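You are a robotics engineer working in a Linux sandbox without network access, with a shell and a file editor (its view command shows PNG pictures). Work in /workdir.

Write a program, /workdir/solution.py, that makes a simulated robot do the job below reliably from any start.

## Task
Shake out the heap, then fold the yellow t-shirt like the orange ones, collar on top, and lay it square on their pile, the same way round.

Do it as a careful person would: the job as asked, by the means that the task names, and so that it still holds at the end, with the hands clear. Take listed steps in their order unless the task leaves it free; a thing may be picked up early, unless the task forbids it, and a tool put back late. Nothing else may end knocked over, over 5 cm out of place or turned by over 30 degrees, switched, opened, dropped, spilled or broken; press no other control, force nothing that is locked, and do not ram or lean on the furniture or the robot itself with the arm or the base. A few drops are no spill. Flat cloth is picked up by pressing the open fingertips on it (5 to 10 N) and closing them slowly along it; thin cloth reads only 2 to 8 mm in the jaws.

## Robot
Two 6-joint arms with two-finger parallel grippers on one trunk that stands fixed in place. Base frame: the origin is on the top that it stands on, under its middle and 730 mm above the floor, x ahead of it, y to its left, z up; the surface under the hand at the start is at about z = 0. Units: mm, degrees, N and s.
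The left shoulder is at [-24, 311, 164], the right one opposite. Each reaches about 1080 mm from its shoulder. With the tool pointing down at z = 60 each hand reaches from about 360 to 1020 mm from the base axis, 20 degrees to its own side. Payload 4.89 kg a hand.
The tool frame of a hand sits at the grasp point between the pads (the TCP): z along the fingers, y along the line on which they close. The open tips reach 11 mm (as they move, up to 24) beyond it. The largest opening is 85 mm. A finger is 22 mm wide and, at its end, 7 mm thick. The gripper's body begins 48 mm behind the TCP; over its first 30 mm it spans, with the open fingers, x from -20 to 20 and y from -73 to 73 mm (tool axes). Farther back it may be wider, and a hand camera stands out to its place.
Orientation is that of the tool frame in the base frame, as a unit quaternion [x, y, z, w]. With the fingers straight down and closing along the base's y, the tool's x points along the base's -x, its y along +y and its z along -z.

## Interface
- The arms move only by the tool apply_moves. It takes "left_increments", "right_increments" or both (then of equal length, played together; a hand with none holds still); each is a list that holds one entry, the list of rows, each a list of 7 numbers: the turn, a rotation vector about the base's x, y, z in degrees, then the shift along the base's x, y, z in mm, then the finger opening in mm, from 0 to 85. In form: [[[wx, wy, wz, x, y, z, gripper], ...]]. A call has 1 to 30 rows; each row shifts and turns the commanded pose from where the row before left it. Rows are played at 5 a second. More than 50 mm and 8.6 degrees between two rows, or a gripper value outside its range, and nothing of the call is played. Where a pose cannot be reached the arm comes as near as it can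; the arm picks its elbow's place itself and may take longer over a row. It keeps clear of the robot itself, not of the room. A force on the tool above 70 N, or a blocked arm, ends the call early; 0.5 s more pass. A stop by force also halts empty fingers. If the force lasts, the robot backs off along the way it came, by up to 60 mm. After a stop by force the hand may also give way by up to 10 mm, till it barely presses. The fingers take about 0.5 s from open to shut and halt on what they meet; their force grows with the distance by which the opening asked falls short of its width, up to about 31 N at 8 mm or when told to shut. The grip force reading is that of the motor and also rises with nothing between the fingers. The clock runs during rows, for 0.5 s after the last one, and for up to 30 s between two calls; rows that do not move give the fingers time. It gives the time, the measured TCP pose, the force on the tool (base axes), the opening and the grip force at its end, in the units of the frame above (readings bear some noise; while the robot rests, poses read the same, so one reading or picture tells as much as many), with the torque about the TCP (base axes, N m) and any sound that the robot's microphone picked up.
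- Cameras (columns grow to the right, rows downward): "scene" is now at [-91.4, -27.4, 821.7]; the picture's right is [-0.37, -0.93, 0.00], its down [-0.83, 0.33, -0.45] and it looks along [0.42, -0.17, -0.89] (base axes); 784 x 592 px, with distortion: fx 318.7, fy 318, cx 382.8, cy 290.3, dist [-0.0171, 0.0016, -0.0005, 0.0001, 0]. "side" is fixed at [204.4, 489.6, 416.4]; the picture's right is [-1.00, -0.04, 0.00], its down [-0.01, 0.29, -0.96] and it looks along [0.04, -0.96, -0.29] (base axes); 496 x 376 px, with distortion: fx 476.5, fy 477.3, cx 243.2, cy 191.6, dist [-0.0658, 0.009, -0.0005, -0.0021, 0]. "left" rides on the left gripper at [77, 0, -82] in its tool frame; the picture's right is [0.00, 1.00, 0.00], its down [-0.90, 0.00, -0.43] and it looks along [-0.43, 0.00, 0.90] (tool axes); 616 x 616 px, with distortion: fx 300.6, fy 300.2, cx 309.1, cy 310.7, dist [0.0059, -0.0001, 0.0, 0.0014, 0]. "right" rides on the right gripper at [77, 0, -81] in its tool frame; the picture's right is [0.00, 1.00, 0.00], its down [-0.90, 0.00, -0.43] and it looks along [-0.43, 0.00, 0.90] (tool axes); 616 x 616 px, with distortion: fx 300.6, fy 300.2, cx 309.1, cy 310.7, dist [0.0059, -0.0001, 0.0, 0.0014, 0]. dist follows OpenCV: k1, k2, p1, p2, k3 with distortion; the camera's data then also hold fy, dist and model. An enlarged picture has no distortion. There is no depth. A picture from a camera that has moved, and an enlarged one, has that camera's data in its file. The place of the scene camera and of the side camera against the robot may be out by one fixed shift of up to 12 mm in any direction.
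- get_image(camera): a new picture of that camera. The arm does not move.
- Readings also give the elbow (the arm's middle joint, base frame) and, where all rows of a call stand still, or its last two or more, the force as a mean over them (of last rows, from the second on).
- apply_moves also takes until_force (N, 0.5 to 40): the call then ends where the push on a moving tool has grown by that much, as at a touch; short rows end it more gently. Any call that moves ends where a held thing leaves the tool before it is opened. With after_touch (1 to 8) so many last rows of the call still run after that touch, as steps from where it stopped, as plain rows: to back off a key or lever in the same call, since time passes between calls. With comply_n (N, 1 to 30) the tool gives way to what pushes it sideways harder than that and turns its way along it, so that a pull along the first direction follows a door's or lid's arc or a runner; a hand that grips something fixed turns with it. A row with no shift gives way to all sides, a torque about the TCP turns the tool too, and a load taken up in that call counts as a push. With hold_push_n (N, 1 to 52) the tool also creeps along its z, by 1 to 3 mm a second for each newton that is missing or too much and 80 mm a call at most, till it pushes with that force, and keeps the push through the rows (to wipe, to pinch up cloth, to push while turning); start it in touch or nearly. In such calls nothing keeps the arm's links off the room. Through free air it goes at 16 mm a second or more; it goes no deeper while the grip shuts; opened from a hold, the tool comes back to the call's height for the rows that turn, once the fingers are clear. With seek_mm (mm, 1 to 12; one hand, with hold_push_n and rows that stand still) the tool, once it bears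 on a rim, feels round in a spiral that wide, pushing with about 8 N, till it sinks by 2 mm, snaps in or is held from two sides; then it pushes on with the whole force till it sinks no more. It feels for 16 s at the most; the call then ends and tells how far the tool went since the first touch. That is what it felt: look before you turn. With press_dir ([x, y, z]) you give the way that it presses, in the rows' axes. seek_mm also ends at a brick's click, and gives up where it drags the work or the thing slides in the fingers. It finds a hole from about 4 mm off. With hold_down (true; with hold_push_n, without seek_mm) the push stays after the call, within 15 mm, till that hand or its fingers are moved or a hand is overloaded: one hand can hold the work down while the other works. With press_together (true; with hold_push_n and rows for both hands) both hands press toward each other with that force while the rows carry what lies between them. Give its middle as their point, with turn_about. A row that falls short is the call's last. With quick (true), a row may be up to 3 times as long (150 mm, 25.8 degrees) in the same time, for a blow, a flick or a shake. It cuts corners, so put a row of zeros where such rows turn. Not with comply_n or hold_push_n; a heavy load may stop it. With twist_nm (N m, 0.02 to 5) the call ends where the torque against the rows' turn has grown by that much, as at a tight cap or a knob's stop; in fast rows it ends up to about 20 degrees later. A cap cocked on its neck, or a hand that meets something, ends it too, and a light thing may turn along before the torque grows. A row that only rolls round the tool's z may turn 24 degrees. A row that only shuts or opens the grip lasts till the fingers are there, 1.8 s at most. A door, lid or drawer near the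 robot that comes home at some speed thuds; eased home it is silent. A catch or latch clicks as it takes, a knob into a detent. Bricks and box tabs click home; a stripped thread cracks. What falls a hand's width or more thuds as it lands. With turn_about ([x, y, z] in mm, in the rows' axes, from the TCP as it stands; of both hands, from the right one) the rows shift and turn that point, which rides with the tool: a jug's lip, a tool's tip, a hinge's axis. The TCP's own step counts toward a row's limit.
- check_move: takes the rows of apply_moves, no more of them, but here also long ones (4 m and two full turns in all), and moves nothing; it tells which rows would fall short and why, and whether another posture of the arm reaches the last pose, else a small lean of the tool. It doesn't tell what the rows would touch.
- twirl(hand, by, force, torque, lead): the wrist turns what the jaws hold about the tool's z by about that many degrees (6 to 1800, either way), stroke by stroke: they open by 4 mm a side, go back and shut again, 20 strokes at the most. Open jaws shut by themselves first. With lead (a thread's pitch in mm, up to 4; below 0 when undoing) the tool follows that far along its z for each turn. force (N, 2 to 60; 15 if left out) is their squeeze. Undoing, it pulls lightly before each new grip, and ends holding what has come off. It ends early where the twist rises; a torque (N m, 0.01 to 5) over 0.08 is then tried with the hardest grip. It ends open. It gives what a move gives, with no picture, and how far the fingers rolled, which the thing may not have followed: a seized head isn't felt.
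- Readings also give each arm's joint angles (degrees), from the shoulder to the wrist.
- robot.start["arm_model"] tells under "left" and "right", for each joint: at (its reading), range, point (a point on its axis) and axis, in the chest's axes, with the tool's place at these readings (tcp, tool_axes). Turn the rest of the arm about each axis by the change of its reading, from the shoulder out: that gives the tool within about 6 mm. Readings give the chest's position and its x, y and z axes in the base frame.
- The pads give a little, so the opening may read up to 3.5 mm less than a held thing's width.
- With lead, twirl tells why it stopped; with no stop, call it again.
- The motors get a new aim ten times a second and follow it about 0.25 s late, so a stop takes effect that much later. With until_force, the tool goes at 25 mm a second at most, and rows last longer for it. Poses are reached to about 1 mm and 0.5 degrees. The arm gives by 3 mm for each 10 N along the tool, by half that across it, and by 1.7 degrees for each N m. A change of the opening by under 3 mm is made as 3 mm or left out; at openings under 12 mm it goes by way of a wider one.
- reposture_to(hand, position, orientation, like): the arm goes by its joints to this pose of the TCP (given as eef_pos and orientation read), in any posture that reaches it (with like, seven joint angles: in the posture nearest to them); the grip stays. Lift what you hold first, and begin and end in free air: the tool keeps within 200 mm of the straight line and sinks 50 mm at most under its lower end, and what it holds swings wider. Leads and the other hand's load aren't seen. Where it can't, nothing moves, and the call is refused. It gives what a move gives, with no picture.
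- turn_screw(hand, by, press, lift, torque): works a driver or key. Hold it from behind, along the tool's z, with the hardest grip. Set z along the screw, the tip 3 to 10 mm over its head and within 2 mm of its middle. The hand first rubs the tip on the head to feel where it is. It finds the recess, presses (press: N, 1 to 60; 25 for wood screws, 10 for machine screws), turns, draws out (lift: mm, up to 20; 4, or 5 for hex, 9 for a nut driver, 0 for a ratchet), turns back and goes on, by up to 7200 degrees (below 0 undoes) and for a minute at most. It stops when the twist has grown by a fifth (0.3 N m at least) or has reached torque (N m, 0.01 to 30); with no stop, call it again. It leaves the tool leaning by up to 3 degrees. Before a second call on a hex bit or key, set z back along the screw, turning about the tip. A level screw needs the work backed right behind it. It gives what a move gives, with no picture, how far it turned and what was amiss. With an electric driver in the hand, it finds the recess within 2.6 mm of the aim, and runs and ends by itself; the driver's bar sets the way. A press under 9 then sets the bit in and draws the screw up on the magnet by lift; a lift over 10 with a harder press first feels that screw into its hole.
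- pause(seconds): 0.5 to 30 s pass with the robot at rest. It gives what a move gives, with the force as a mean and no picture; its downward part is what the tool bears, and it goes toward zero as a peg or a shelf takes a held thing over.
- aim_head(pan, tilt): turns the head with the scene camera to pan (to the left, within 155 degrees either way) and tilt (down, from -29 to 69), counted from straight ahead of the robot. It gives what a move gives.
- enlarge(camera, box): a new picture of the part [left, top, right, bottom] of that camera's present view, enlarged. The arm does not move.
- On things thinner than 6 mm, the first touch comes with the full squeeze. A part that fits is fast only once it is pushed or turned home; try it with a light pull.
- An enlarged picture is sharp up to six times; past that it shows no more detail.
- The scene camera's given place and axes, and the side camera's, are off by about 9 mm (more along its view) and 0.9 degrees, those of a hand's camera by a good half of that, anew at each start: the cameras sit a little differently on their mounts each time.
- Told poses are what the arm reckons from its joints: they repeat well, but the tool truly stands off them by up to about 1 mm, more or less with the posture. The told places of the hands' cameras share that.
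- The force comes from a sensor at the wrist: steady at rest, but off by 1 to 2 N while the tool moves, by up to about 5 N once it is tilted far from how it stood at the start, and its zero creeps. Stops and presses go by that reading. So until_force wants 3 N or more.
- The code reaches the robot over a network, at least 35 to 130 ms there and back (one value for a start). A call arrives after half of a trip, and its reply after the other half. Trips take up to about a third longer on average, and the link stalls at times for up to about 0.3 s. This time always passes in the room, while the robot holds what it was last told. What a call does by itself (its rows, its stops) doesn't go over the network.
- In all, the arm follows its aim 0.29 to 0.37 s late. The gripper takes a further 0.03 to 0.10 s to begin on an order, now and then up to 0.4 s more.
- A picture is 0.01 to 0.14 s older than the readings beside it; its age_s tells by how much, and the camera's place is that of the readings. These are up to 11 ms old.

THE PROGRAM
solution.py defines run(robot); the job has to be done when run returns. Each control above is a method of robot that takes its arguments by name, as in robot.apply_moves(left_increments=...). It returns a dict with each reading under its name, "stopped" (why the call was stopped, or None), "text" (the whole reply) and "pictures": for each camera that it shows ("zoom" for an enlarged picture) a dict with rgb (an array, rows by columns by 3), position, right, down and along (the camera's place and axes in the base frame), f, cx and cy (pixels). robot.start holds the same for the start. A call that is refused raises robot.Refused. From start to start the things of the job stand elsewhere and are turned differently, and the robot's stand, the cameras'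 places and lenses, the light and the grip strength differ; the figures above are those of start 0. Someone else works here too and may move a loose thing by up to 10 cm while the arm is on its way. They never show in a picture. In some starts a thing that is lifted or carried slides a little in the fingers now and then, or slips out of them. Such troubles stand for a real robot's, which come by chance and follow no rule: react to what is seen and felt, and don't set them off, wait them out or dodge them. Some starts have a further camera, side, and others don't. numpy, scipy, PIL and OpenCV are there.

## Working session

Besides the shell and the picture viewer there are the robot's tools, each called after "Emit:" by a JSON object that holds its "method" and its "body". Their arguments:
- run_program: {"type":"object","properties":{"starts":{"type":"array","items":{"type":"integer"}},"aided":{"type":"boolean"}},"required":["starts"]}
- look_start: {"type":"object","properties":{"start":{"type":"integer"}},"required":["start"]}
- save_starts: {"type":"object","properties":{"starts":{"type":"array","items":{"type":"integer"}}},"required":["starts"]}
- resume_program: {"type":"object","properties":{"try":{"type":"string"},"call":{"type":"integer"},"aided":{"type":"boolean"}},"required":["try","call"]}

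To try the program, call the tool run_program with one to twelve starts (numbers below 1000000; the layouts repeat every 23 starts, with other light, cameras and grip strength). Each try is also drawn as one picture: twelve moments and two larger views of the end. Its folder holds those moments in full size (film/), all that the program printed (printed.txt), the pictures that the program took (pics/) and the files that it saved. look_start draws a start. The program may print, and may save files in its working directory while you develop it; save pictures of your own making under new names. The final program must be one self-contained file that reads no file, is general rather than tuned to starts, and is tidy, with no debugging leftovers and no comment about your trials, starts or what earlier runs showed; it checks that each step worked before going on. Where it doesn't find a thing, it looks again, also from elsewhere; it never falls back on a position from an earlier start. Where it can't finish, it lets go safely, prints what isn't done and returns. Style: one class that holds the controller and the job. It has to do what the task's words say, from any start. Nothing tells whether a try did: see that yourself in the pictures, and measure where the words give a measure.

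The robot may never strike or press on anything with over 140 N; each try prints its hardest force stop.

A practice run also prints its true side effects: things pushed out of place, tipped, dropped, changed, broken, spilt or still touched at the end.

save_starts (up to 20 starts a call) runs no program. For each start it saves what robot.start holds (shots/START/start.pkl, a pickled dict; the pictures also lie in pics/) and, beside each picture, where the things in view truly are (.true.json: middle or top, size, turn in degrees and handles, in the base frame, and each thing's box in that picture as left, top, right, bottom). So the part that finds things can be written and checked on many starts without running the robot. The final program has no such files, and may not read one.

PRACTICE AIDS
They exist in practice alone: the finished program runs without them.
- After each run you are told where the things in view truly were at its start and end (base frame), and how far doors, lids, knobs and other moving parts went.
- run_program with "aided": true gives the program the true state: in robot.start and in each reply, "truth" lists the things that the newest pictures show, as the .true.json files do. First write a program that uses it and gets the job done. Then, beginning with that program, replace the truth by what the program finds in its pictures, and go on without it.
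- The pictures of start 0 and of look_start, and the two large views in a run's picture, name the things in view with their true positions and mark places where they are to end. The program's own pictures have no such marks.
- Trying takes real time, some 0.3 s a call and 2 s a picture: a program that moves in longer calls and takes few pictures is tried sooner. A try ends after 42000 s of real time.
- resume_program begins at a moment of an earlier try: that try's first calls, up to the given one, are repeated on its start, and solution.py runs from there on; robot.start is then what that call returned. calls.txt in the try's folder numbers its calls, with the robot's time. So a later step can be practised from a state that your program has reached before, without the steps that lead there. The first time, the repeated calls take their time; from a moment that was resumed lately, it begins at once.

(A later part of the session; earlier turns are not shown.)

```bash
cd /workdir; cat dev/head.py dev/ctl.py
```

```text
"""Shake out the yellow t-shirt, fold it like the orange ones and lay it on their pile."""
import contextlib
import itertools
import math
from collections import namedtuple

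import cv2
import numpy as np
from scipy import ndimage
from scipy.spatial.transform import Rotation

HANDS = ("left", "right")
SIDE = {"left": 1, "right": -1}
OTHER = {"left": "right", "right": "left"}
DOWN = np.diag([-1.0, 1.0, -1.0])   # tool axes with the fingers down, closing along y
ROW_TIME = 0.2
OPENING = 40.0                      # of the fingers for a pinch, mm
TIP = 24.0                          # shut fingertips beyond the TCP, mm

# Arm dimensions, mm.
UPPER_ARM, FOREARM, WRIST_SIDE, WRIST_AHEAD, WRIST_TO_TCP = 425.0, 392.0, 134.0, 100.0, 242.0

# Top view of the table: base-frame place of its first pixel, mm per pixel, size.
MAP_X, MAP_Y, MAP_STEP, MAP_SHAPE = 760.0, 620.0, 2.0, (480, 720)

# The flat shirt, mm: across from its middle line and along from the hem. Half of the outline and its corners.
PATTERN = np.array([(0, 0), (168, 0), (175, 286), (216, 266), (279, 352), (220, 400), (156, 436),
                    (74, 468), (60, 481), (0, 471)], float)
CORNERS = {"hem": (PATTERN[1], (0.7, -0.7)), "sleeve": (PATTERN[4], (1.0, 0.1))}     # place and way out
LENGTH = PATTERN[:, 1].max()
INSET = 18.0                        # a pinch lies this far inside a corner
HEM, REACH = PATTERN[1, 0], PATTERN[:, 0].max()    # from the middle line to a hem corner and to a sleeve's tip
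PLEAT, WAIST_PLEAT = 18.0, 28.0     # this much cloth stands up between the fingers; in the wide pinch at the waist

PILE_TOP = 47.0
ROLL = 158.0                        # the last joint is kept this near to its middle
TIME_LIMIT = 620.0

# Where to pinch, the yaws that the hand may have there (the best first), its turn to come and the tilts it may have.
Grasp = namedtuple("Grasp", "place yaws turn tilts", defaults=(0.0, range(-50, 51, 10)))
# Both hands level: the middle and the heading of the line from the right one to the left one, its length and height;
# the speed and least number of rows on the way there; how much the hands should lean inward and forward.
Bar = namedtuple("Bar", "middle line span z speed rows inward forward", defaults=(400.0, 1, 0.0, 0.0))
# A shoulder in the right hand and the hem in the left: whether on the fold line, and toward which x the sleeve will hang.
Hold = namedtuple("Hold", "grasps on_line way")


class Trouble(Exception):
    """A step did not work out; the job goes on from a fresh look."""


class NoWay(Trouble):
    """The planner found no free way; nothing has moved."""


def unit(v):
    v = np.asarray(v, float)
    return v / np.maximum(np.linalg.norm(v, axis=-1, keepdims=True), 1e-9)


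def heading(v):
    return math.degrees(math.atan2(v[1], v[0]))


def direction(degrees):
    return np.array([math.cos(math.radians(degrees)), math.sin(math.radians(degrees))])


def wrap(degrees):
    return (degrees + 180.0) % 360.0 - 180.0


def turned(degrees):
    """The rows ahead and left of a frame with this heading."""
    return np.stack([direction(degrees), direction(degrees + 90)])


def closing_along(*headings):
    """The yaws at which the fingers close along these headings."""
    return [wrap(line + quarter) for line in headings for quarter in (90, -90)]


def stop(xy=None, z=None, yaw=None, lean=None, grip=None, speed=400.0, rows=1, wish=None, firm=0.0):
    """A waypoint of the fingertips; what is left out stays.

    The planner picks a missing lean near the wish, and firm holds it there about the line on which the fingers close.
    """
    return dict(xy=xy, z=z, yaw=yaw, lean=lean, grip=grip, speed=speed, rows=rows, wish=wish, firm=firm)


class ShirtFolder:
    def __init__(self, robot):
        self.robot = robot
        self.state = dict(robot.start)
        chest = np.array(self.state["chest position"], float)
        self.shoulder = {h: chest + self.state["arm_model"][h]["point"][0] for h in HANDS}
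        self.grip = {h: 85.0 if self.gap(h) > 80 else self.gap(h) for h in HANDS}
        self.camera_error = {h: np.zeros(2) for h in HANDS}     # of what it sees on the table, at yaw 0
        self.wall_x, self.wall_y = np.inf, -np.inf
        self.obstacles = {}             # name -> (middle, radius, height)
        self.pile = None                # middle, heading of the collar end, length and width
        self.sides_folded = False
        self.repeats = self.setbacks = 0
        self.chance = np.random.default_rng(0)
        steps = np.arange(-80.0, 81.0, 10.0)
        leans = np.stack(np.meshgrid(steps, steps), -1).reshape(-1, 2)
        self.leans = leans[np.linalg.norm(leans, axis=1) <= 81]
        rows, cols = np.indices(MAP_SHAPE)
        self.map_xy = self.to_table(np.stack([cols, rows], -1))

    # ---------------------------------------------------------------- readings

    def call(self, name, **arguments):
        reply = getattr(self.robot, name)(**arguments)
        self.state.update(reply)
        return reply

    def gap(self, hand):
        return float(self.state[hand + "_finger_gap"])

    def force(self, hand):
        return np.array(self.state[hand + "_force"], float)

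    def pose(self, hand):
        """Fingertip place, yaw and lean of a hand as one vector."""
        axes = Rotation.from_quat(self.state[hand + "_orientation"]).as_matrix()
        along = axes[:, 2]
        lean = unit(along[:2]) * math.degrees(math.acos(np.clip(-along[2], -1, 1)))
        flat = self.axes(np.array([0, 0, 0, 0, *lean])).T @ axes
        yaw = -math.degrees(math.atan2(flat[1, 0], flat[0, 0]))
        tcp = np.array(self.state[hand + "_eef_pos"])
        facing = self.facing(hand, tcp - WRIST_TO_TCP * along)
        return np.array([*(tcp + TIP * along), facing + wrap(yaw - facing), *lean])

    # ---------------------------------------------------------------- arm model

    @staticmethod
    def axes(poses):
        """Tool axes for poses (x, y, z, yaw, lean to x, lean to y)."""
        flat = np.radians(np.reshape(poses, (-1, 6)))
        zero = np.zeros(len(flat))
        lean = Rotation.from_rotvec(np.stack([flat[:, 5], -flat[:, 4], zero], 1))
        yaw = Rotation.from_rotvec(np.stack([zero, zero, flat[:, 3]], 1))
        return ((lean * yaw).as_matrix() @ DOWN).reshape(np.shape(poses)[:-1] + (3, 3))

    def facing(self, hand, wrist):
        """The yaw at which the last joint is in the middle of its range, with the wrist over a place."""
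        out = wrist[:2] - self.shoulder[hand][:2]
        offset = math.degrees(math.asin(min(WRIST_SIDE / np.linalg.norm(out), 1)))
        return heading(out) + SIDE[hand] * offset

    def arm(self, hand, poses):
        """Balls that cover the arm at these poses, their radii, and how far the joints are from their ends."""
        mirror = np.array([1.0, -SIDE[hand], 1.0])
        axes = self.axes(poses) * mirror[:, None]
        x, y, z = axes[..., 0], axes[..., 1], axes[..., 2]
        base, tip = self.shoulder[hand] * mirror, poses[..., :3] * mirror
        wrist = tip - (WRIST_TO_TCP + TIP) * z
        out = wrist - base
        radius = np.hypot(out[..., 0], out[..., 1])
        pan = np.arctan2(out[..., 1], out[..., 0]) - np.arcsin(WRIST_SIDE / np.maximum(radius, WRIST_SIDE + 1))
        zero = np.zeros_like(pan)
        ahead = np.stack([np.cos(pan), np.sin(pan), zero], -1)
        side = np.stack([-np.sin(pan), np.cos(pan), zero], -1)
        link = unit(np.cross(z, side))
        knee = wrist - WRIST_AHEAD * link
        far, high = ((knee - base) * ahead).sum(-1), knee[..., 2] - base[2]
        span = np.hypot(far, high)
        cosine = (UPPER_ARM ** 2 + span ** 2 - FOREARM ** 2) / (2 * UPPER_ARM * np.maximum(span, 1))
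        rise = np.arctan2(high, far) + np.arccos(np.clip(cosine, -1, 1))
        elbow = base + UPPER_ARM * (np.cos(rise)[..., None] * ahead + np.sin(rise)[..., None] * [0, 0, 1])
        cuff = knee - 127 * side
        roll = np.degrees(np.arctan2((np.cross(link, -x) * z).sum(-1), -(link * x).sum(-1)))
        balls = [(tip - 45 * z, 28), (tip - 90 * z + 38 * y, 26), (tip - 90 * z - 38 * y, 26),
                 (tip + 77 * x - 106 * z, 24), (tip - 145 * z, 48),
                 (wrist + 55 * z, 44), (wrist - 20 * z, 50), (knee - 15 * link, 48), (knee - 64 * side, 44),
                 (cuff - 15 * side, 48), (0.75 * cuff + 0.25 * elbow, 42), (0.5 * cuff + 0.5 * elbow, 44),
                 (0.25 * cuff + 0.75 * elbow, 44), (elbow + 10 * side, 64), (elbow + 150 * side, 102),
                 (0.33 * base + 0.67 * elbow + 138 * side, 58), (0.67 * base + 0.33 * elbow + 138 * side, 58),
                 (base + 150 * side, 98), (base + 0 * side, 96), (base + 0 * side - [0, 0, 130], 82)]
        room = np.stack([UPPER_ARM + FOREARM - span, span - 135, radius - WRIST_SIDE - 10,
                         6 * (168 - np.abs(roll)), 300 * (0.9 - np.abs((z * side).sum(-1)))], -1)
        centres = np.stack([b[0] for b in balls], -2) * mirror
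        return centres.astype(np.float32), np.array([b[1] for b in balls], np.float32), room

    @staticmethod
    def ball_gaps(a, a_radii, b, b_radii):
        square = (a * a).sum(-1)[..., :, None] + (b * b).sum(-1)[..., None, :] - 2 * a @ np.swapaxes(b, -1, -2)
        gaps = np.sqrt(np.maximum(square, 0)) - a_radii[:, None] - b_radii
        return gaps.reshape(gaps.shape[:-2] + (-1,))

    def crowding(self, hand, poses, other=None):
        """Cost of poses by their nearness to walls, things, the robot and the joints' ends; and the least gap."""
        balls, radii, room = self.arm(hand, poses)
        moving, size = balls[..., :17, :], radii[:17]
        gaps = [room, self.wall_x - moving[..., 0] - size, moving[..., 1] - self.wall_y - size,
                moving[..., 1:, 2] - size[1:] + 10,
                np.concatenate([self.ball_gaps(balls[..., :7, :], radii[:7], balls[..., 10:17, :], radii[10:17]) - 20,
                                self.ball_gaps(balls[..., :10, :], radii[:10], balls[..., 17:, :], radii[17:])], -1)]
        mast = [8.0, 0.0] + np.clip(moving[..., 2:3] - 100, 0, 800) * [-0.16, 0.0]
        gaps.append(np.linalg.norm(moving[..., :2] - mast, axis=-1) - size - 22)
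        for middle, radius, height in self.obstacles.values():
            beside = np.linalg.norm(moving[..., :2] - middle, axis=-1) - radius
            gaps.append(np.maximum(beside, moving[..., 2] - height) - size + 15)
        if other is not None:
            other_balls, other_radii, _ = self.arm(OTHER[hand], other)
            gaps.append(self.ball_gaps(balls[..., :15, :], radii[:15], other_balls[..., :18, :], other_radii[:18]) - 3)
        self.parts = gaps  # DEV
        gaps = np.concatenate(gaps, -1)
        return (np.maximum(35 - gaps, 0) ** 2 + 10 * np.maximum(5 - gaps, 0) ** 2).sum(-1), gaps.min(-1)

    # ---------------------------------------------------------------- moving

    def timetable(self, routes):
        """Rows (pose, opening, wished lean, its weights) of the hands through their waypoints; free leans are NaN."""
        now = {h: np.array([*self.pose(h), self.grip[h], *self.pose(h)[4:6], 0.02, routes[h][0]["firm"]]) for h in routes}
        table = {h: [now[h].copy()] for h in routes}
        for index in range(max(map(len, routes.values()))):
            goals, count = {}, 1
            for hand, route in routes.items():
                point = route[index] if index < len(route) else stop(lean=None if np.isnan(now[hand][4]) else now[hand][4:6])
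                goal = now[hand].copy()
                goal[4:6], goal[7:] = np.nan, (0, 0, 0.02 if point["wish"] is None else 0.4, point["firm"])
                for key, part in (("xy", slice(0, 2)), ("z", 2), ("yaw", 3), ("lean", slice(4, 6)), ("grip", 6),
                                  ("lean", slice(7, 9)), ("wish", slice(7, 9))):
                    if point[key] is not None:
                        goal[part] = point[key]
                change = goal - now[hand]
                count = max(count, point["rows"], math.ceil(abs(change[3]) / 20 - 0.1),
                            math.ceil(np.linalg.norm(change[:3]) / (point["speed"] * ROW_TIME) - 0.1))
                goals[hand] = goal
            for hand, goal in goals.items():
                rows = now[hand] + np.outer(np.arange(1, count + 1) / count, goal - now[hand])
                if not np.abs(goal[4:6] - now[hand][4:6]).max() < 3:
                    rows[:, 4:6] = np.nan
                rows[-1] = goal
                table[hand].extend(rows)
                now[hand] = goal
        return {h: np.array(rows) for h, rows in table.items()}

    def choose_leans(self, hand, rows, other):
        """Fill the free leans of a hand's rows with the smoothest ones that keep the arm clear."""
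        free = np.isnan(rows[:, 4])
        if not free.any():
            return rows
        options = np.repeat(rows[:, None, :6], len(self.leans), 1)
        options[free, :, 4:6] = self.leans + (rows[free, None, 7:9] + 5) % 10 - 5
        cost = np.zeros(options.shape[:2])
        cost[free] = self.crowding(hand, options[free], None if other is None else other[free, None, :6])[0]
        off = options[..., 4:6] - rows[:, None, 7:9]
        sideways = (off * np.array([direction(yaw) for yaw in rows[:, 3]])[:, None]).sum(-1)
        cost += rows[:, 9:10] * (off ** 2).sum(-1) + rows[:, 10:] * sideways ** 2
        total, came_from = cost[0], []
        for i in range(1, len(rows)):
            a, b = options[i, :, 4:6], options[i - 1, :, 4:6]
            steps = total + 0.6 * ((a * a).sum(1)[:, None] + (b * b).sum(1) - 2 * a @ b.T)
            came_from.append(steps.argmin(1))
            total = cost[i] + steps.min(1)
        picks = [int(total.argmin())]
        for back in reversed(came_from):
            picks.append(int(back[picks[-1]]))
        leans = options[np.arange(len(rows)), picks[::-1], 4:6]
        rows = rows.copy()
        rows[free, 4:6] = ndimage.convolve1d(leans, [0.25, 0.5, 0.25], axis=0, mode="nearest")[free]
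        return rows

    def plan(self, routes):
        """Rows (pose and opening) for the hands that move, clear of the room and of each other."""
        table = self.timetable(routes)
        count = len(next(iter(table.values())))
        plan = {h: None if h in table else np.tile(self.pose(h), (count, 1)) for h in HANDS}
        for hand in list(table) + list(table)[:len(table) - 1]:
            plan[hand] = self.choose_leans(hand, table[hand], plan[OTHER[hand]])
        turns = np.max([np.linalg.norm(np.diff(plan[h][:, 3:6], axis=0), axis=1) for h in table], 0)
        times = np.concatenate([[0]] + [i + np.arange(1, n + 1) / n
                                        for i, n in enumerate(np.maximum(np.ceil(turns / 23), 1))])
        plan = {h: np.stack([np.interp(times, np.arange(count), c) for c in plan[h].T[:7]], 1) for h in HANDS}
        for hand in table:
            gaps = self.crowding(hand, plan[hand][:, :6], plan[OTHER[hand]][:, :6])[1]
            self.check_gaps(hand, gaps, plan[hand])
        return {h: plan[h] for h in table}

    def check_gaps(self, hand, gaps, rows):
        if gaps.min() < min(gaps[0], 0) - 6:
            raise NoWay(f"no free way for the {hand} arm")

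    def move(self, **routes):
        """Take the hands through their waypoints together."""
        plan, increments = self.plan(routes), {}
        for hand, rows in plan.items():
            axes = self.axes(rows[:, :6])
            tcp = rows[:, :3] - TIP * axes[:, :, 2]
            pressing = self.force(hand)[2]
            if pressing > 3:            # the commanded pose lies under the measured one
                tcp[0, 2] -= 0.3 * min(pressing, 20)
            turns = Rotation.from_matrix(axes[1:] @ np.swapaxes(axes[:-1], 1, 2)).as_rotvec(degrees=True)
            increments[hand] = np.column_stack([turns, np.diff(tcp, axis=0), np.clip(rows[1:, 6], 0, 85)])
        for first in range(0, len(increments[hand]), 30):
            stopped = self.play({h: rows[first:first + 30] for h, rows in increments.items()}, quick=True)
            miss = max(np.linalg.norm(self.pose(h)[:3] - rows[:first + 31][-1, :3]) for h, rows in plan.items())
            if stopped or miss > 14:
                raise Trouble(f"a move ended early: {stopped or 'out of reach'}")

    def travel(self, routes):
        """Take empty hands through their waypoints: together, else one after the other."""
        for hands in (list(routes), list(routes)[:1], list(routes)[1:]):
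            try:
                if hands:
                    self.move(**{h: routes[h] for h in hands})
                    break
            except NoWay:
                continue
        else:
            raise NoWay("no free way for the arms")
        if len(hands) < len(routes):
            self.move(**{h: route for h, route in routes.items() if h not in hands})

    def play(self, increments, **options):
        """Play rows as they are; tell why they were stopped, if they were."""
        rows = {h + "_increments": [np.round(part, 3).tolist()] for h, part in increments.items()}
        try:
            reply = self.call("apply_moves", **rows, **options)
        except self.robot.Refused as refusal:
            raise Trouble(f"a move was refused: {refusal}")
        self.grip.update({h: float(part[-1][6]) for h, part in increments.items()})
        return reply["stopped"]

    # ---------------------------------------------------------------- seeing

    @staticmethod
    def to_table(pixels):
        pixels = np.asarray(pixels, float)
        return np.stack([MAP_X - MAP_STEP * pixels[..., 1], MAP_Y - MAP_STEP * pixels[..., 0]], -1)

    @staticmethod
    def to_map(points):
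        points = np.asarray(points, float)
        return np.stack([MAP_Y - points[..., 1], MAP_X - points[..., 0]], -1) / MAP_STEP

    @staticmethod
    def project(picture, points):
        rays = np.asarray(points, np.float32) - picture["position"].astype(np.float32)
        rays = rays @ np.stack([picture["right"], picture["down"], picture["along"]], 1).astype(np.float32)
        depth = np.maximum(rays[..., 2], 1)
        x, y = np.clip(rays[..., 0] / depth, -2, 2), np.clip(rays[..., 1] / depth, -2, 2)
        k1, k2, p1, p2, _ = map(float, picture.get("dist", np.zeros(5)))
        r2 = x * x + y * y
        gain = 1 + k1 * r2 + k2 * r2 * r2
        u = x * gain + 2 * p1 * x * y + p2 * (r2 + 2 * x * x)
        v = y * gain + 2 * p2 * x * y + p1 * (r2 + 2 * y * y)
        return picture["f"] * u + picture["cx"], picture.get("fy", picture["f"]) * v + picture["cy"]

    def photograph(self, hand):
        """A hand camera's picture, with the first row that the fingers may hide."""
        picture = dict(self.call("get_image", camera=hand)["pictures"][hand])
        pose = self.pose(hand)
        edge = pose[:3] + self.axes(pose) @ [12, 0, 0 if self.gap(hand) < 70 else -10]
        picture["last_row"] = float(self.project(picture, edge)[1]) - 8
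        picture["position"] = picture["position"] - [*(self.camera_error[hand] @ turned(pose[3])), 0]
        return picture

    def top_view(self, picture, height=0.0):
        """Log colours of the plane at this height, seen from above, and where they are known."""
        u, v = self.project(picture, np.dstack([self.map_xy, np.full(MAP_SHAPE, height)]))
        rows, cols = picture["rgb"].shape[:2]
        known = (u > 1) & (u < cols - 2) & (v > 1) & (v < min(rows - 2, picture.get("last_row", rows)))
        rgb = cv2.GaussianBlur(picture["rgb"].astype(np.float32), (0, 0), 0.6)
        return np.log(cv2.remap(rgb, u, v, cv2.INTER_LINEAR) + 6), known

    def on_table(self, margin=0.0):
        return (self.map_xy[..., 0] < self.wall_x - margin) & (self.map_xy[..., 1] > self.wall_y + margin)

    def colours(self, picture, height=0.0):
        """Masks of the colours in a top view, told apart against the colour of the table."""
        logs, known = self.top_view(picture, height)
        red, blue = logs[..., 0] - logs[..., 1], logs[..., 1] - logs[..., 2]
        hue, light = blue - 1.5 * red, logs[..., 1]
        known &= self.on_table(-4)
        wood = known & (hue < 0.1) & (red > 0.1) & (red < 0.42) & (self.map_xy[..., 0] > 100)
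        if wood.sum() < 500:
            raise Trouble("the table is not in view")
        red, blue, hue, light = (c - np.median(c[wood][::7]) for c in (red, blue, hue, light))
        return dict(known=known, light=light,
                    yellow=known & (hue > 0.27) & (blue > 0.1) & (red > -0.32) & (light > -0.7),
                    green=known & (hue > 0.35) & (red <= -0.32) & (blue > -0.2) & (light > -0.7),
                    white=known & (light > 0.35) & (red < -0.15) & (blue <= 0.1),
                    orange=known & (red > 0.08) & (blue > 0.05) & (hue < 0.1) & (light + red > 0.3),
                    reddish=known & (red > 0.1) & (light > -0.9),
                    blue=known & (red < -0.36) & (blue < -0.42))

    @staticmethod
    def largest(mask):
        count, labels, stats, _ = cv2.connectedComponentsWithStats(mask.astype(np.uint8), connectivity=4)
        return labels == 1 + np.argmax(stats[1:, cv2.CC_STAT_AREA]) if count > 1 else np.zeros_like(mask)

    @staticmethod
    def morph(mask, operation, size):
        disc = cv2.getStructuringElement(cv2.MORPH_ELLIPSE, (size, size))
        return cv2.morphologyEx(mask.astype(np.uint8), operation, disc) > 0

    @staticmethod
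    def filled(mask):
        outlines, _ = cv2.findContours(mask.astype(np.uint8), cv2.RETR_EXTERNAL, cv2.CHAIN_APPROX_SIMPLE)
        return cv2.drawContours(np.zeros(mask.shape, np.uint8), outlines, -1, 1, -1) > 0

    @staticmethod
    def hull(mask):
        canvas = np.zeros(mask.shape, np.uint8)
        if mask.any():
            cv2.fillConvexPoly(canvas, cv2.convexHull(cv2.findNonZero(mask.astype(np.uint8))), 1)
        return canvas > 0

    def shirt_mask(self, colours):
        yellow = self.morph(colours["yellow"], cv2.MORPH_OPEN, 3)
        body = self.largest(self.morph(yellow | colours["green"], cv2.MORPH_CLOSE, 3))
        if (body & yellow).sum() * MAP_STEP ** 2 < 3000:
            raise Trouble("the yellow shirt is not in view")
        return self.filled(body)

    def outline(self, mask):
        outlines, _ = cv2.findContours(mask.astype(np.uint8), cv2.RETR_EXTERNAL, cv2.CHAIN_APPROX_NONE)
        return self.to_table(max(outlines, key=len)[:, 0])

    # ---------------------------------------------------------------- pinching

    def pinch_poses(self, grasps, height, alone=False):
        """For each hand's grasp, the pose with most room; and the cost of these poses."""
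        options = {}
        for hand, grasp in grasps.items():
            poses, costs = [], []
            for rank, yaw in enumerate(grasp.yaws):
                rolls = np.abs([yaw, yaw + grasp.turn]) * (len(grasp.yaws) > 1)
                for tilt in grasp.tilts:
                    poses.append([*grasp.place, height, yaw, *(tilt * direction(yaw))])
                    costs.append(120 * (rank // 2) + 0.4 * tilt ** 2 + 0.005 * (rolls ** 2).sum()
                                 + 0.02 * (np.maximum(rolls - 110, 0) ** 3).sum())
            poses = np.array(poses)
            costs = costs + self.crowding(hand, poses)[0] + 0.5 * self.crowding(hand, poses + [0, 0, 60, 0, 0, 0])[0]
            best = np.argsort(costs)[:32]
            options[hand] = poses[best], costs[best]
        if alone:
            return {hand: poses[best[0]]}, costs[best[0]]
        for hand in HANDS:
            options.setdefault(hand, (self.pose(hand)[None], np.zeros(1)))
        (left, left_costs), (right, right_costs) = options["left"], options["right"]
        pairs = self.crowding("left", np.repeat(left[:, None], len(right), 1), right[None])[0]
        pairs += left_costs[:, None] + right_costs - self.crowding("left", left)[0][:, None]
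        i, j = np.unravel_index(pairs.argmin(), pairs.shape)
        return {h: pose for h, pose in (("left", left[i]), ("right", right[j])) if h in grasps}, pairs[i, j]

    def approach(self, grasps, height, opening, clearance):
        """Bring the open fingertips just over their places: both together, else one after the other."""
        routes = {}
        for hand, pose in self.pinch_poses(grasps, height)[0].items():
            lean = pose[4:6]
            level = height + 2 + 11 * math.sin(math.radians(np.linalg.norm(lean)))
            routes[hand] = [stop(pose[:2], height + clearance, pose[3], grip=opening, speed=650, wish=lean),
                            stop(z=level + 14, lean=lean, speed=550), stop(z=level, lean=lean)]
        self.travel(routes)

    def over_pile(self, place):
        return np.linalg.norm(place - self.pile[0]) < 165

    def pinch(self, grasps, height=0.0, opening=OPENING, clearance=110.0, push=7.0):
        """Press the open fingertips on the cloth at each hand's place and shut them slowly along it."""
        if any(self.over_pile(grasp.place) for grasp in grasps.values()):
            height = PILE_TOP + 20
        self.approach(grasps, height, opening, clearance)
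        wait = 4 + round(height / 3.5)
        closing = np.linspace(opening, 12, round(opening / 8))[1:]
        rows = np.zeros((wait + len(closing) + 2, 7))
        rows[:, 6] = np.concatenate([np.full(wait, opening), closing, [0, 0]])
        rows[wait:, 3] = 0.6 * (-1) ** np.arange(len(closing) + 2)    # rows that move do not wait for the fingers
        self.play({h: rows[:-1] for h in grasps}, hold_push_n=push)
        self.check_hold(*grasps)

    def holds(self, hand):
        return self.grip[hand] == 0 and 1.0 < self.gap(hand) < 30

    def check_hold(self, *hands):
        for hand in hands:
            if not self.holds(hand):
                raise Trouble(f"the {hand} hand holds no cloth")
```

```bash
cd /workdir; cat dev/job.py
```

```text
    # ---------------------------------------------------------------- looking

    def withdrawal(self, hand):
        """Waypoints that open a hand and draw it back and up from where it is."""
        pose = self.pose(hand)
        if pose[2] > 200 and self.grip[hand] > 0:
            return [stop(lean=pose[4:6])] * 3
        back = pose[:3] - 25 * self.axes(pose)[:, 2]
        return [stop(lean=pose[4:6], grip=max(self.grip[hand], 34.0), rows=2), stop(back[:2], back[2] + 15, wish=pose[4:6]),
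                stop(z=max(back[2] + 70, 140), speed=550)]

    def aside(self, hand):
        """A waypoint out of the other hand's way."""
        return stop((self.wall_x - 330, self.wall_y + 1030) if hand == "left" else (self.wall_x - 230, self.wall_y + 250),
                    430, 0, speed=600)

    def go_and_look(self):
        """Let go, and take the right hand over the work place and the left one over the pile."""
        over_pile = self.pile[0] + [30, -35] if self.pile else (self.wall_x - 345, self.wall_y + 840)
        views = {"left": stop(over_pile, 430, 0, grip=85, speed=650, wish=(0, 0)),
                 "right": stop((self.wall_x - 250, self.wall_y + 400), 450, 0, grip=85, speed=650, wish=(0, 0))}
        busy = any(self.pose(h)[2] < 200 or self.grip[h] == 0 for h in HANDS)
        try:
            self.move(**{h: self.withdrawal(h) * busy + [views[h]] for h in HANDS})
        except NoWay:
            self.travel({h: self.withdrawal(h) for h in HANDS})
            self.travel({h: [views[h]] for h in HANDS})

    def search(self, finder, *hands):
        """What a finder makes of a hand's picture; if nothing, it looks again from other places."""
        starts = {h: self.pose(h) for h in hands}
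        for shift, hand in itertools.product((None, (-50, -70, 60), (-70, 70, 60), (30, 0, 80)), hands):
            try:
                if shift:
                    place = starts[hand][:3] + np.multiply(shift, [1, SIDE[hand], 1])
                    self.move(**{hand: [stop(place[:2], place[2], wish=(shift[0] / 5, 0))]})
                return finder(self.photograph(hand))
            except Trouble as trouble:
                reason = trouble
        raise reason

    def find_shirt(self, picture, height):
        """Masks of the shirt and of its motif."""
        colours = self.colours(picture, height)
        mask = self.shirt_mask(colours)
        unseen = ~colours["known"] & self.on_table(4)
        if (self.morph(mask, cv2.MORPH_DILATE, 5) & unseen).sum() > 60:
            raise Trouble("the yellow shirt is not in full view")
        return mask, (colours["green"] | colours["white"]) & self.morph(mask, cv2.MORPH_ERODE, 7)

    def locate_pile(self):
        def finder(picture):
            self.find_other_heap(picture)
            return self.find_pile(picture)

        self.pile = self.search(finder, "left", "right")
        self.obstacles["pile"] = (self.pile[0], 145.0, PILE_TOP)

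    def align_camera(self, hand, place):
        """Look down on a thing with the hand turned two opposite ways: half the shift seen is what the camera sits off."""
        views, first = [], self.facing(hand, place) - 90
        for yaw, size in ((first, 150), (first + 180, 120)):
            self.travel({OTHER[hand]: [self.aside(OTHER[hand])],
                         hand: [stop(place + 65 * direction(yaw), 440, yaw, grip=85, speed=650, wish=(0, 0))]})
            logs = self.top_view(self.photograph(hand), 35.0)[0]
            views.append(cv2.getRectSubPix(logs[..., 0] - logs[..., 2], (size, size), tuple(self.to_map(place))))
        _, likeness, _, at = cv2.minMaxLoc(cv2.matchTemplate(*views, cv2.TM_CCOEFF_NORMED))
        self.note("likeness", likeness)  # DEV
        if likeness > 0.8:
            self.camera_error[hand] = turned(first) @ (self.to_table(at) - self.to_table([15, 15])) / 2

    def survey(self):
        """Find the walls and the pile, and align the hands' cameras."""
        self.find_walls([self.robot.start["pictures"][h] for h in HANDS])
        self.go_and_look()
        self.locate_pile()
        heap = self.search(lambda picture: self.find_shirt(picture, 30.0), "right")[0]
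        for hand, place in (("left", self.pile[0]), ("right", self.map_xy[heap].mean(0))):
            with contextlib.suppress(Trouble):
                self.align_camera(hand, place)

    # ---------------------------------------------------------------- carrying with both hands

    def hand_line(self):
        """Middle, heading and length of the line from the right hand to the left one."""
        left, right = self.pose("left")[:2], self.pose("right")[:2]
        return (left + right) / 2, heading(left - right), np.linalg.norm(left - right)

    def follow(self, hand, path, line, yaw, tilt):
        """A hand's poses at the bars of a path, when it starts on a line with this yaw and inward tilt."""
        poses, side = [], SIDE[hand]
        for bar, turn in zip(path, np.cumsum(wrap(np.diff([line] + [bar.line for bar in path])))):
            place = bar.middle + side * bar.span / 2 * direction(bar.line)
            lean = [-side * (tilt + bar.inward), -bar.forward] @ turned(bar.line)
            facing = self.facing(hand, place - (WRIST_TO_TCP + TIP) * np.sin(np.radians(lean)))
            poses.append([*place, bar.z, np.clip(yaw + turn, facing - ROLL, facing + ROLL), *lean])
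        return np.array(poses)

    def carry(self, path, tilts=None):
        """Take both hands, with the cloth between them, through a list of bars; with tilts, they keep their leans."""
        line, routes = self.hand_line()[1], {}
        for hand in HANDS:
            poses = self.follow(hand, path, line, self.pose(hand)[3], tilts[hand] if tilts else 0.0)
            routes[hand] = [stop(pose[:2], bar.z, pose[3], speed=bar.speed, rows=bar.rows, wish=pose[4:6] if tilts else None,
                                 firm=5.0 if tilts and not bar.forward else 0.0) for bar, pose in zip(path, poses)]
        self.move(**routes)
        self.check_hold(*HANDS)

    def hang(self, middle, height):
        """Lift the shirt with both hands side by side and pull it taut between them; return their span."""
        start, line, span = self.hand_line()
        turn = wrap(90 - line)
        self.carry([Bar(start + part * (middle - start), line + part * turn, span - 15, 100 + math.sqrt(part) * (height - 100), 500)
                    for part in np.linspace(0, 1, 2 + int(abs(turn) / 30))])
        rows = np.zeros((20, 7))
        for _ in range(2):
            rows[:, 4] = min(5.0, (600 - self.hand_line()[2]) / 40)
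            if self.play({"left": rows, "right": -rows}, until_force=3.5) or self.hand_line()[2] > 590:
                break
        self.check_hold(*HANDS)
        return self.hand_line()[2] - 12

    # ---------------------------------------------------------------- shaking out

    @staticmethod
    def corner_grasp(tip, out):
        return Grasp(tip - INSET * out, closing_along(heading(out) + 90, heading(out)))

    def choose_tip(self, mask, match):
        """The grasp for the right hand alone, and whether it is at the tip of a sleeve, which is best."""
        cloth = self.map_xy[self.morph(mask, cv2.MORPH_ERODE, 5)]
        middle = cloth[np.linalg.norm(cloth - cloth.mean(0), axis=1).argmin()]
        tips = [(3 * fill - np.linalg.norm(tip - middle) / 400, tip, out, False) for tip, out, fill in self.find_tips(mask)]
        if match and match["score"] > 450:
            for kind, side in itertools.product(CORNERS, (-1, 1)):
                corner = self.find_corner(mask, match, kind, side)
                if corner:
                    tips.append((-corner[2] * (3 if kind == "sleeve" else 1), *corner[:2], kind == "sleeve"))
        options = [(cost, self.corner_grasp(tip, out), sleeve) for cost, tip, out, sleeve in tips
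                   if np.linalg.norm(tip - self.pile[0]) > 200] + [(3.0, Grasp(middle, closing_along(0, 90)), False)]
        return min(options, key=lambda option: option[0] + 0.3 * self.setbacks * self.chance.random()
                   + self.pinch_poses({"right": option[1]}, 0.0, alone=True)[1] / 4000)[1:]

    def shake_and_string_out(self):
        """Shake the shirt in the right hand and lay it in a line; return its far tip, way out and length."""
        lane, end = self.wall_x - 135, self.wall_y + 120
        route = [stop(z=480 if self.over_pile(self.pose("right")[:2]) else 170), stop((lane - 70, end + 350), 590, speed=550)]
        route += [stop(z=z, speed=700) for z in (590, 480, 480, 590, 590, 480, 480, 590)]
        route += [stop((lane - 10, end + 540), 585, speed=450), stop(rows=2), stop((lane, end + 440), 470),
                  stop((lane, end + 70), 70, speed=450), stop((lane, end), 30, speed=350)]
        watch = stop((self.wall_x - 230, end + 480), 400, 0, grip=85, speed=600)
        self.move(right=route, left=[self.aside("left")] * (len(route) - 2) + [watch])
        self.check_hold("right")
        mask = self.shirt_mask(self.colours(self.photograph("left"), 6.0))
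        here = self.pose("right")[:2]
        tips = self.find_tips(mask)
        if not tips:
            raise Trouble("no corner of the shirt sticks out")
        tip, out, _ = max(tips, key=lambda found: np.linalg.norm(found[0] - here))
        return tip, out, np.linalg.norm(tip - here)

    def shake_out(self, mask, match):
        """Shake the shirt by one tip after another till it hangs full length, then lay it out by both ends.

        From a sleeve the opposite hem corner hangs lowest, and the other way round.
        """
        grasp, by_sleeve = self.choose_tip(mask, match)
        if grasp.place[1] > self.pose("left")[1] - 200:
            self.move(left=[self.aside("left")])
        for enough in (450, 540, 450, 420) if by_sleeve else (490, 520, 460, 470, 420):
            self.pinch({"right": grasp}, clearance=150.0)
            tip, out, length = self.shake_and_string_out()
            grasp = self.corner_grasp(tip, out)
            if length > enough:
                break
            self.move(right=self.withdrawal("right"), left=[self.aside("left")])
        else:
            raise Trouble("the shirt stays tangled")
        self.pinch({"left": grasp})
        self.lay_out(self.wall_y + 410, 1, 330.0)

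    def lay_out(self, y, way, drop):
        """Hang the shirt from both hands, shake it and draw it out over the table, away from the robot or toward it."""
        height, middle = drop + 60, max(self.wall_x - 250, 300)
        span = self.hang(np.array([middle, y]), height)
        near, far = max(self.wall_x - 450, 205), self.wall_x - 70
        first, last = (near, far)[::way]
        path = [(middle, height + dz, 700, 1) for dz in (0, -90, -90, 0, 0)]
        path += [(first, height, 350, 1), (first, min(far - near + 20, drop + 25), 250, 3),
                 (last - 50 * way, 70, 330, 1), (last, 20, 250, 1)]
        self.carry([Bar(np.array([x, y]), 90.0, span, z, speed, rows) for x, z, speed, rows in path])

    # ---------------------------------------------------------------- folding

    def fold_lines(self):
        """From the shirt's middle line to its side folds, at each hand; the folds widen a little when carried."""
        half = float(np.clip(self.pile[2][1] / 2 - 8, 90, 98))
        return {"right": half, "left": half - self.taper}

    def work_y(self):
        """The middle of a shirt that lies across before the robot, beside the pile."""
        return float(np.clip(self.pile[0][1] - 400, self.wall_y + 320, self.shoulder["right"][1] + 230))

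    def edge_point(self, mask, place, out):
        """A place just inside the cloth's edge on the line through a place, going outward."""
        points = place + np.outer(np.arange(-30.0, 31.0), out)
        cols, rows = np.clip(np.rint(self.to_map(points)).astype(int), 0, np.subtract(MAP_SHAPE[::-1], 1)).T
        return (points[np.flatnonzero(mask[rows, cols]).max()] if mask[rows, cols].any() else place) - 16 * out

    def side_grasps(self, mask, match, side):
        """Grasps at the hem and the shoulder of one side, whether both are on its fold line, and how sure that is."""
        axes, halves = match["frame"][1], self.fold_lines()
        place = np.array([side * halves["right"], np.interp(halves["right"], *PATTERN[7:4:-1].T)])
        (shoulder, local), shoulder_fit = self.refit(match, place, (-70 * side, 425), (170 * side, 490))
        if shoulder_fit < 0.56:
            return None
        shoulder = self.edge_point(mask, shoulder, local[1])
        (corner, local), hem_fit = self.refit(match, np.array([side * HEM, 0.0]), (20 * side, -5), (180 * side, 130))
        hem = self.edge_point(mask, corner - side * (HEM - halves["left"]) * local[0], -local[1])
        across = heading(axes[0])
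        if min(shoulder_fit, hem_fit) > 0.66 and 395 < np.linalg.norm(shoulder - hem) < 470 and abs(axes[0, 0]) > 0.9:
            closings = closing_along(*(across + skew for skew in (0, -10, 10, -20, 20)))
            return Grasp(hem, closings), Grasp(shoulder, closings), True, shoulder_fit + hem_fit + 1
        corner = self.find_corner(mask, match, "hem", side)
        closings = closing_along(*(across + skew for skew in (0, -20, 20, -50, 50, 90)))
        return corner and (self.corner_grasp(*corner[:2]), Grasp(shoulder, closings), False, shoulder_fit + corner[2])

    def side_hold(self, mask, match):
        """The best hold of one side of the shirt, if a side lies free with its shoulder to the right."""
        best, most = None, 0.0
        for side in (-1, 1):
            found = self.side_grasps(mask, match, side)
            if not found:
                continue
            hem, shoulder, on_line, sure = found
            turn = wrap(90 - heading(hem.place - shoulder.place))
            if abs(turn) > 115 or self.over_pile(hem.place) or self.over_pile(shoulder.place):
                continue
            grasps = {"left": hem._replace(turn=turn), "right": shoulder._replace(turn=turn)}
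            merit = sure - self.pinch_poses(grasps, 0.0)[1] / 6000
            if merit > most:
                outward = side * direction(heading(match["frame"][1][0]) + turn)
                best, most = Hold(grasps, on_line, 1 if outward[0] > 0 else -1), merit
        return best

    def fold_sides(self, way):
        """Held along one fold line, its sleeve hangs behind; lay down the other sleeve, turn back and lay the body over it."""
        y, halves = self.work_y(), self.fold_lines()
        half = halves["right"]
        crease = self.wall_x - np.clip(self.wall_x - 420, 80, 115) - (2 * half if way > 0 else 0)
        flap = REACH - half
        span = self.hang(np.array([crease + way * (flap + 15), y]), REACH + half - PLEAT + 25)
        routes = {}
        for hand in HANDS:
            body = 2 * halves[hand] - PLEAT - self.z_depth
            path = [(flap + 5, body + flap + 12, 200, 1), (-10, body, 200, 1), (-10, body, 200, 2), (50, body - 35, 200, 1),
                    (body - 43, 62, 200, 1), (body - 2, 14, 150, 1)]
            routes[hand] = [stop((crease + way * ahead, y + SIDE[hand] * span / 2), z, speed=speed, rows=rows)
                            for ahead, z, speed, rows in path]
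        self.sides_folded = True
        self.move(**routes)
        self.check_hold(*HANDS)

    def measure(self, mask, motif, guess):
        """The box of a folded shirt, with the heading of its collar; what juts out at its ends and sides; the motif's offset."""
        if motif.sum() < 600:
            raise Trouble("the motif is not on top")
        middle, angle, size = self.fit_box(mask, guess)
        local = (self.outline(mask) - middle) @ turned(angle).T
        jutting = np.stack([-local.min(0), local.max(0)]) - size / 2
        return middle, angle, size, jutting, (self.map_xy[motif].mean(0) - middle) @ turned(angle).T

    def find_strip(self, mask, motif):
        """Middle, heading of the collar and size of the shirt, if it lies face up with both sides folded under well."""
        if motif.sum() < 600:
            return None
        middle, angle, size, jutting, offset = self.measure(mask, motif, -90.0)
        self.note("box", middle, angle, size, jutting, offset)  # DEV
        if (np.abs(size - [LENGTH - 8, sum(self.fold_lines().values()) + 5]) < [35, 22]).all() \
                and (jutting < [32, 24]).all() and offset[0] > 0 and abs(offset[1]) < 22:
            return middle, angle, size
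        return None

    # ---------------------------------------------------------------- stacking

    def way_to_pile(self, waist, line, span, length):
        """The bars that lift the shirt by its waist, turn it and lay it on the pile from the collar end."""
        middle, angle, _ = self.pile
        ahead, drop, inward = direction(angle), length / 2 - WAIST_PLEAT, self.inward
        end = middle - (length / 4 - WAIST_PLEAT - self.end_shift) * ahead
        first, top = end + (drop + self.pile_lead) * ahead, PILE_TOP + drop + 30
        path = [Bar(waist, line, span, 50, 200), Bar(waist, line, span, drop + 15, 260, inward=inward)]
        path += [Bar(waist + part * (first - waist), line + part * wrap(angle + 90 - line), span, top, 260, inward=inward)
                 for part in (0.25, 0.5, 0.75, 1.0)]
        return path + [Bar(first, angle + 90, span, top - self.sink, rows=4, inward=inward),
                       Bar(end + 140 * ahead, angle + 90, span, PILE_TOP + 125, self.lay_speed, inward=inward),
                       Bar(end + 50 * ahead, angle + 90, span, PILE_TOP + 66, self.lay_speed, inward=inward / 2, forward=15),
                       Bar(end, angle + 90, span, PILE_TOP + 20, 130, forward=15)]

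    def waist_grasps(self, path):
        """Grasps square to the shirt at the first bar, tilted so that the arms have room all the way as they are."""
        path = [path[0]._replace(z=5)] + path
        line, tilts, poses = path[0].line, np.arange(-15, 31, 5), {}
        for hand in HANDS:      # the cameras point away from each other
            poses[hand] = np.array([self.follow(hand, path, line, line - 90 - 90 * SIDE[hand], tilt) for tilt in tilts])
        left, right = np.broadcast_arrays(poses["left"][:, None], poses["right"])
        costs = self.crowding("left", left, right)[0] + self.crowding("right", right, left)[0]
        costs = costs @ ([3.0] + [0.1 if bar.forward else 1.0 for bar in path[1:]]) + 0.5 * np.add.outer(tilts ** 2, tilts ** 2)
        picks = np.unravel_index(costs.argmin(), costs.shape)
        self.note("waist", costs.min(), tilts[list(picks)])  # DEV
        return {h: Grasp(poses[h][pick, 0, :2], [poses[h][pick, 0, 3]], tilts=[tilts[pick]]) for h, pick in zip(HANDS, picks)}

    def stack(self, strip):
        """Lift the shirt by its waist, so that it hangs in two halves, and lay it on the pile, collar up."""
        self.locate_pile()
        waist, collar, (length, width) = strip
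        span = max(width - 2 * self.waist_inset, 100.0)
        grasps = self.waist_grasps(self.way_to_pile(waist + self.waist_shift * direction(collar), collar + 90, span, length))
        self.pinch(grasps, 3.0, 2 * WAIST_PLEAT + 4, push=9.0)
        self.sides_folded = False
        waist, line, span = self.hand_line()
        path, tilts = self.way_to_pile(waist, line, span + 3, length), {h: grasps[h].tilts[0] for h in HANDS}
        self.carry(path[:-3], tilts)
        self.carry(path[-3:], tilts)

    def check_pile(self):
        """Look at the shirt on the pile from above and from both sides; raise what is wrong with it."""
        self.go_and_look()
        middle, angle, size = self.pile
        mask, motif = self.search(lambda picture: self.find_shirt(picture, PILE_TOP + 13), "left")
        own_middle, own_angle, own_size, jutting, offset = self.measure(mask, motif, angle)
        shift = turned(angle) @ (own_middle - middle)
        self.note("packet", shift, wrap(own_angle - angle), own_size, size, jutting, offset)  # DEV
        reach = []
        for hand in HANDS:
            outward = direction(angle + 65 * SIDE[hand])
            with contextlib.suppress(Trouble):
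                view = stop(middle + 200 * outward, 290, heading(-outward), wish=-28 * outward, speed=600)
                self.travel({hand: [view], OTHER[hand]: [self.aside(OTHER[hand])]})
                side_mask = self.shirt_mask(self.colours(self.photograph(hand), PILE_TOP))
                reach.append(np.percentile(SIDE[hand] * (self.outline(side_mask) - middle) @ direction(angle + 90), 99))
        self.note("reach", np.array(reach))  # DEV
        if (np.abs(own_size - size - [12, 8]) > 25).any() or (np.abs(shift) + np.abs(own_size - size - [12, 8]) / 2 > 25).any():
            raise Trouble("the shirt does not lie square on the pile")
        if abs(offset[1]) > 25 or (jutting > [28, 22]).any() or max(reach, default=0) > size[1] / 2 + 45:
            raise Trouble("the shirt on the pile is not folded neatly")

    # ---------------------------------------------------------------- the job

    def set_down(self):
        """Bring whatever the hands still hold down to the table."""
        held = [h for h in HANDS if self.holds(h) and self.pose(h)[2] > 120]
        if len(held) == 2:
            middle, line, span = self.hand_line()
            place = np.array([self.wall_x - 130, self.wall_y + 410])
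            self.carry([Bar(middle, line, span - 10, 350), Bar(place - [130, 0], 90.0, span - 10, 350), Bar(place, 90.0, span - 10, 30)])
        elif held:
            hand, other = held[0], OTHER[held[0]]
            self.move(**{other: self.withdrawal(other) + [self.aside(other)]})
            self.move(**{hand: [stop(z=520), stop((self.wall_x - 170, self.wall_y + 620)),
                                stop((self.wall_x - 150, self.wall_y + 380), 40)]})

    def next_step(self):
        """Look at the shirt and do what it needs next; tell whether it has been laid on the pile."""
        self.go_and_look()
        mask, motif = self.search(lambda picture: self.find_shirt(picture, 9.0 if self.sides_folded else 4.0), "right", "left")
        self.repeats += 1
        strip = self.find_strip(mask, motif) if self.sides_folded and self.repeats < 3 else None
        if strip:
            self.stack(strip)
            return True
        self.sides_folded = False
        match = self.match_pattern(mask)
        hold = self.side_hold(mask, match) if match and match["score"] > 380 and self.repeats < 6 else None
        if hold is None:
            self.repeats = 0
            self.shake_out(mask, match)
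            return False
        origin, axes = match["frame"]
        face_up = (np.linalg.norm(self.map_xy[motif] - origin - 325 * axes[1], axis=1) < 90).sum() > 25
        self.note("hold", hold[1:], face_up)  # DEV
        self.pinch(hold.grasps)
        if hold.on_line and face_up:
            self.fold_sides(hold.way)
            self.repeats = 0
        else:
            self.lay_out(self.work_y(), hold.way if face_up else -hold.way, REACH + self.fold_lines()["right"] - PLEAT)
        return False

    def work(self):
        """Do the job; tell what is not done, if anything."""
        undone = "the time has run out"
        while self.state["clock"] < TIME_LIMIT and self.setbacks < 15:
            stacked = False
            try:
                if self.pile is None:
                    self.survey()
                stacked = self.next_step()
                if stacked:
                    self.check_pile()
                    return None
            except Trouble as trouble:
                self.note("TROUBLE", str(trouble))  # DEV
                undone = str(trouble)
                self.setbacks += 1
                if stacked and self.state["clock"] > self.redo_until:
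                    break
                with contextlib.suppress(Trouble):
                    self.set_down()
        return undone

    def run(self):
        undone = self.work()
        with contextlib.suppress(Trouble):
            self.go_and_look()
        if undone:
            print(f"The yellow t-shirt does not lie neatly folded on the pile: {undone}.")
```

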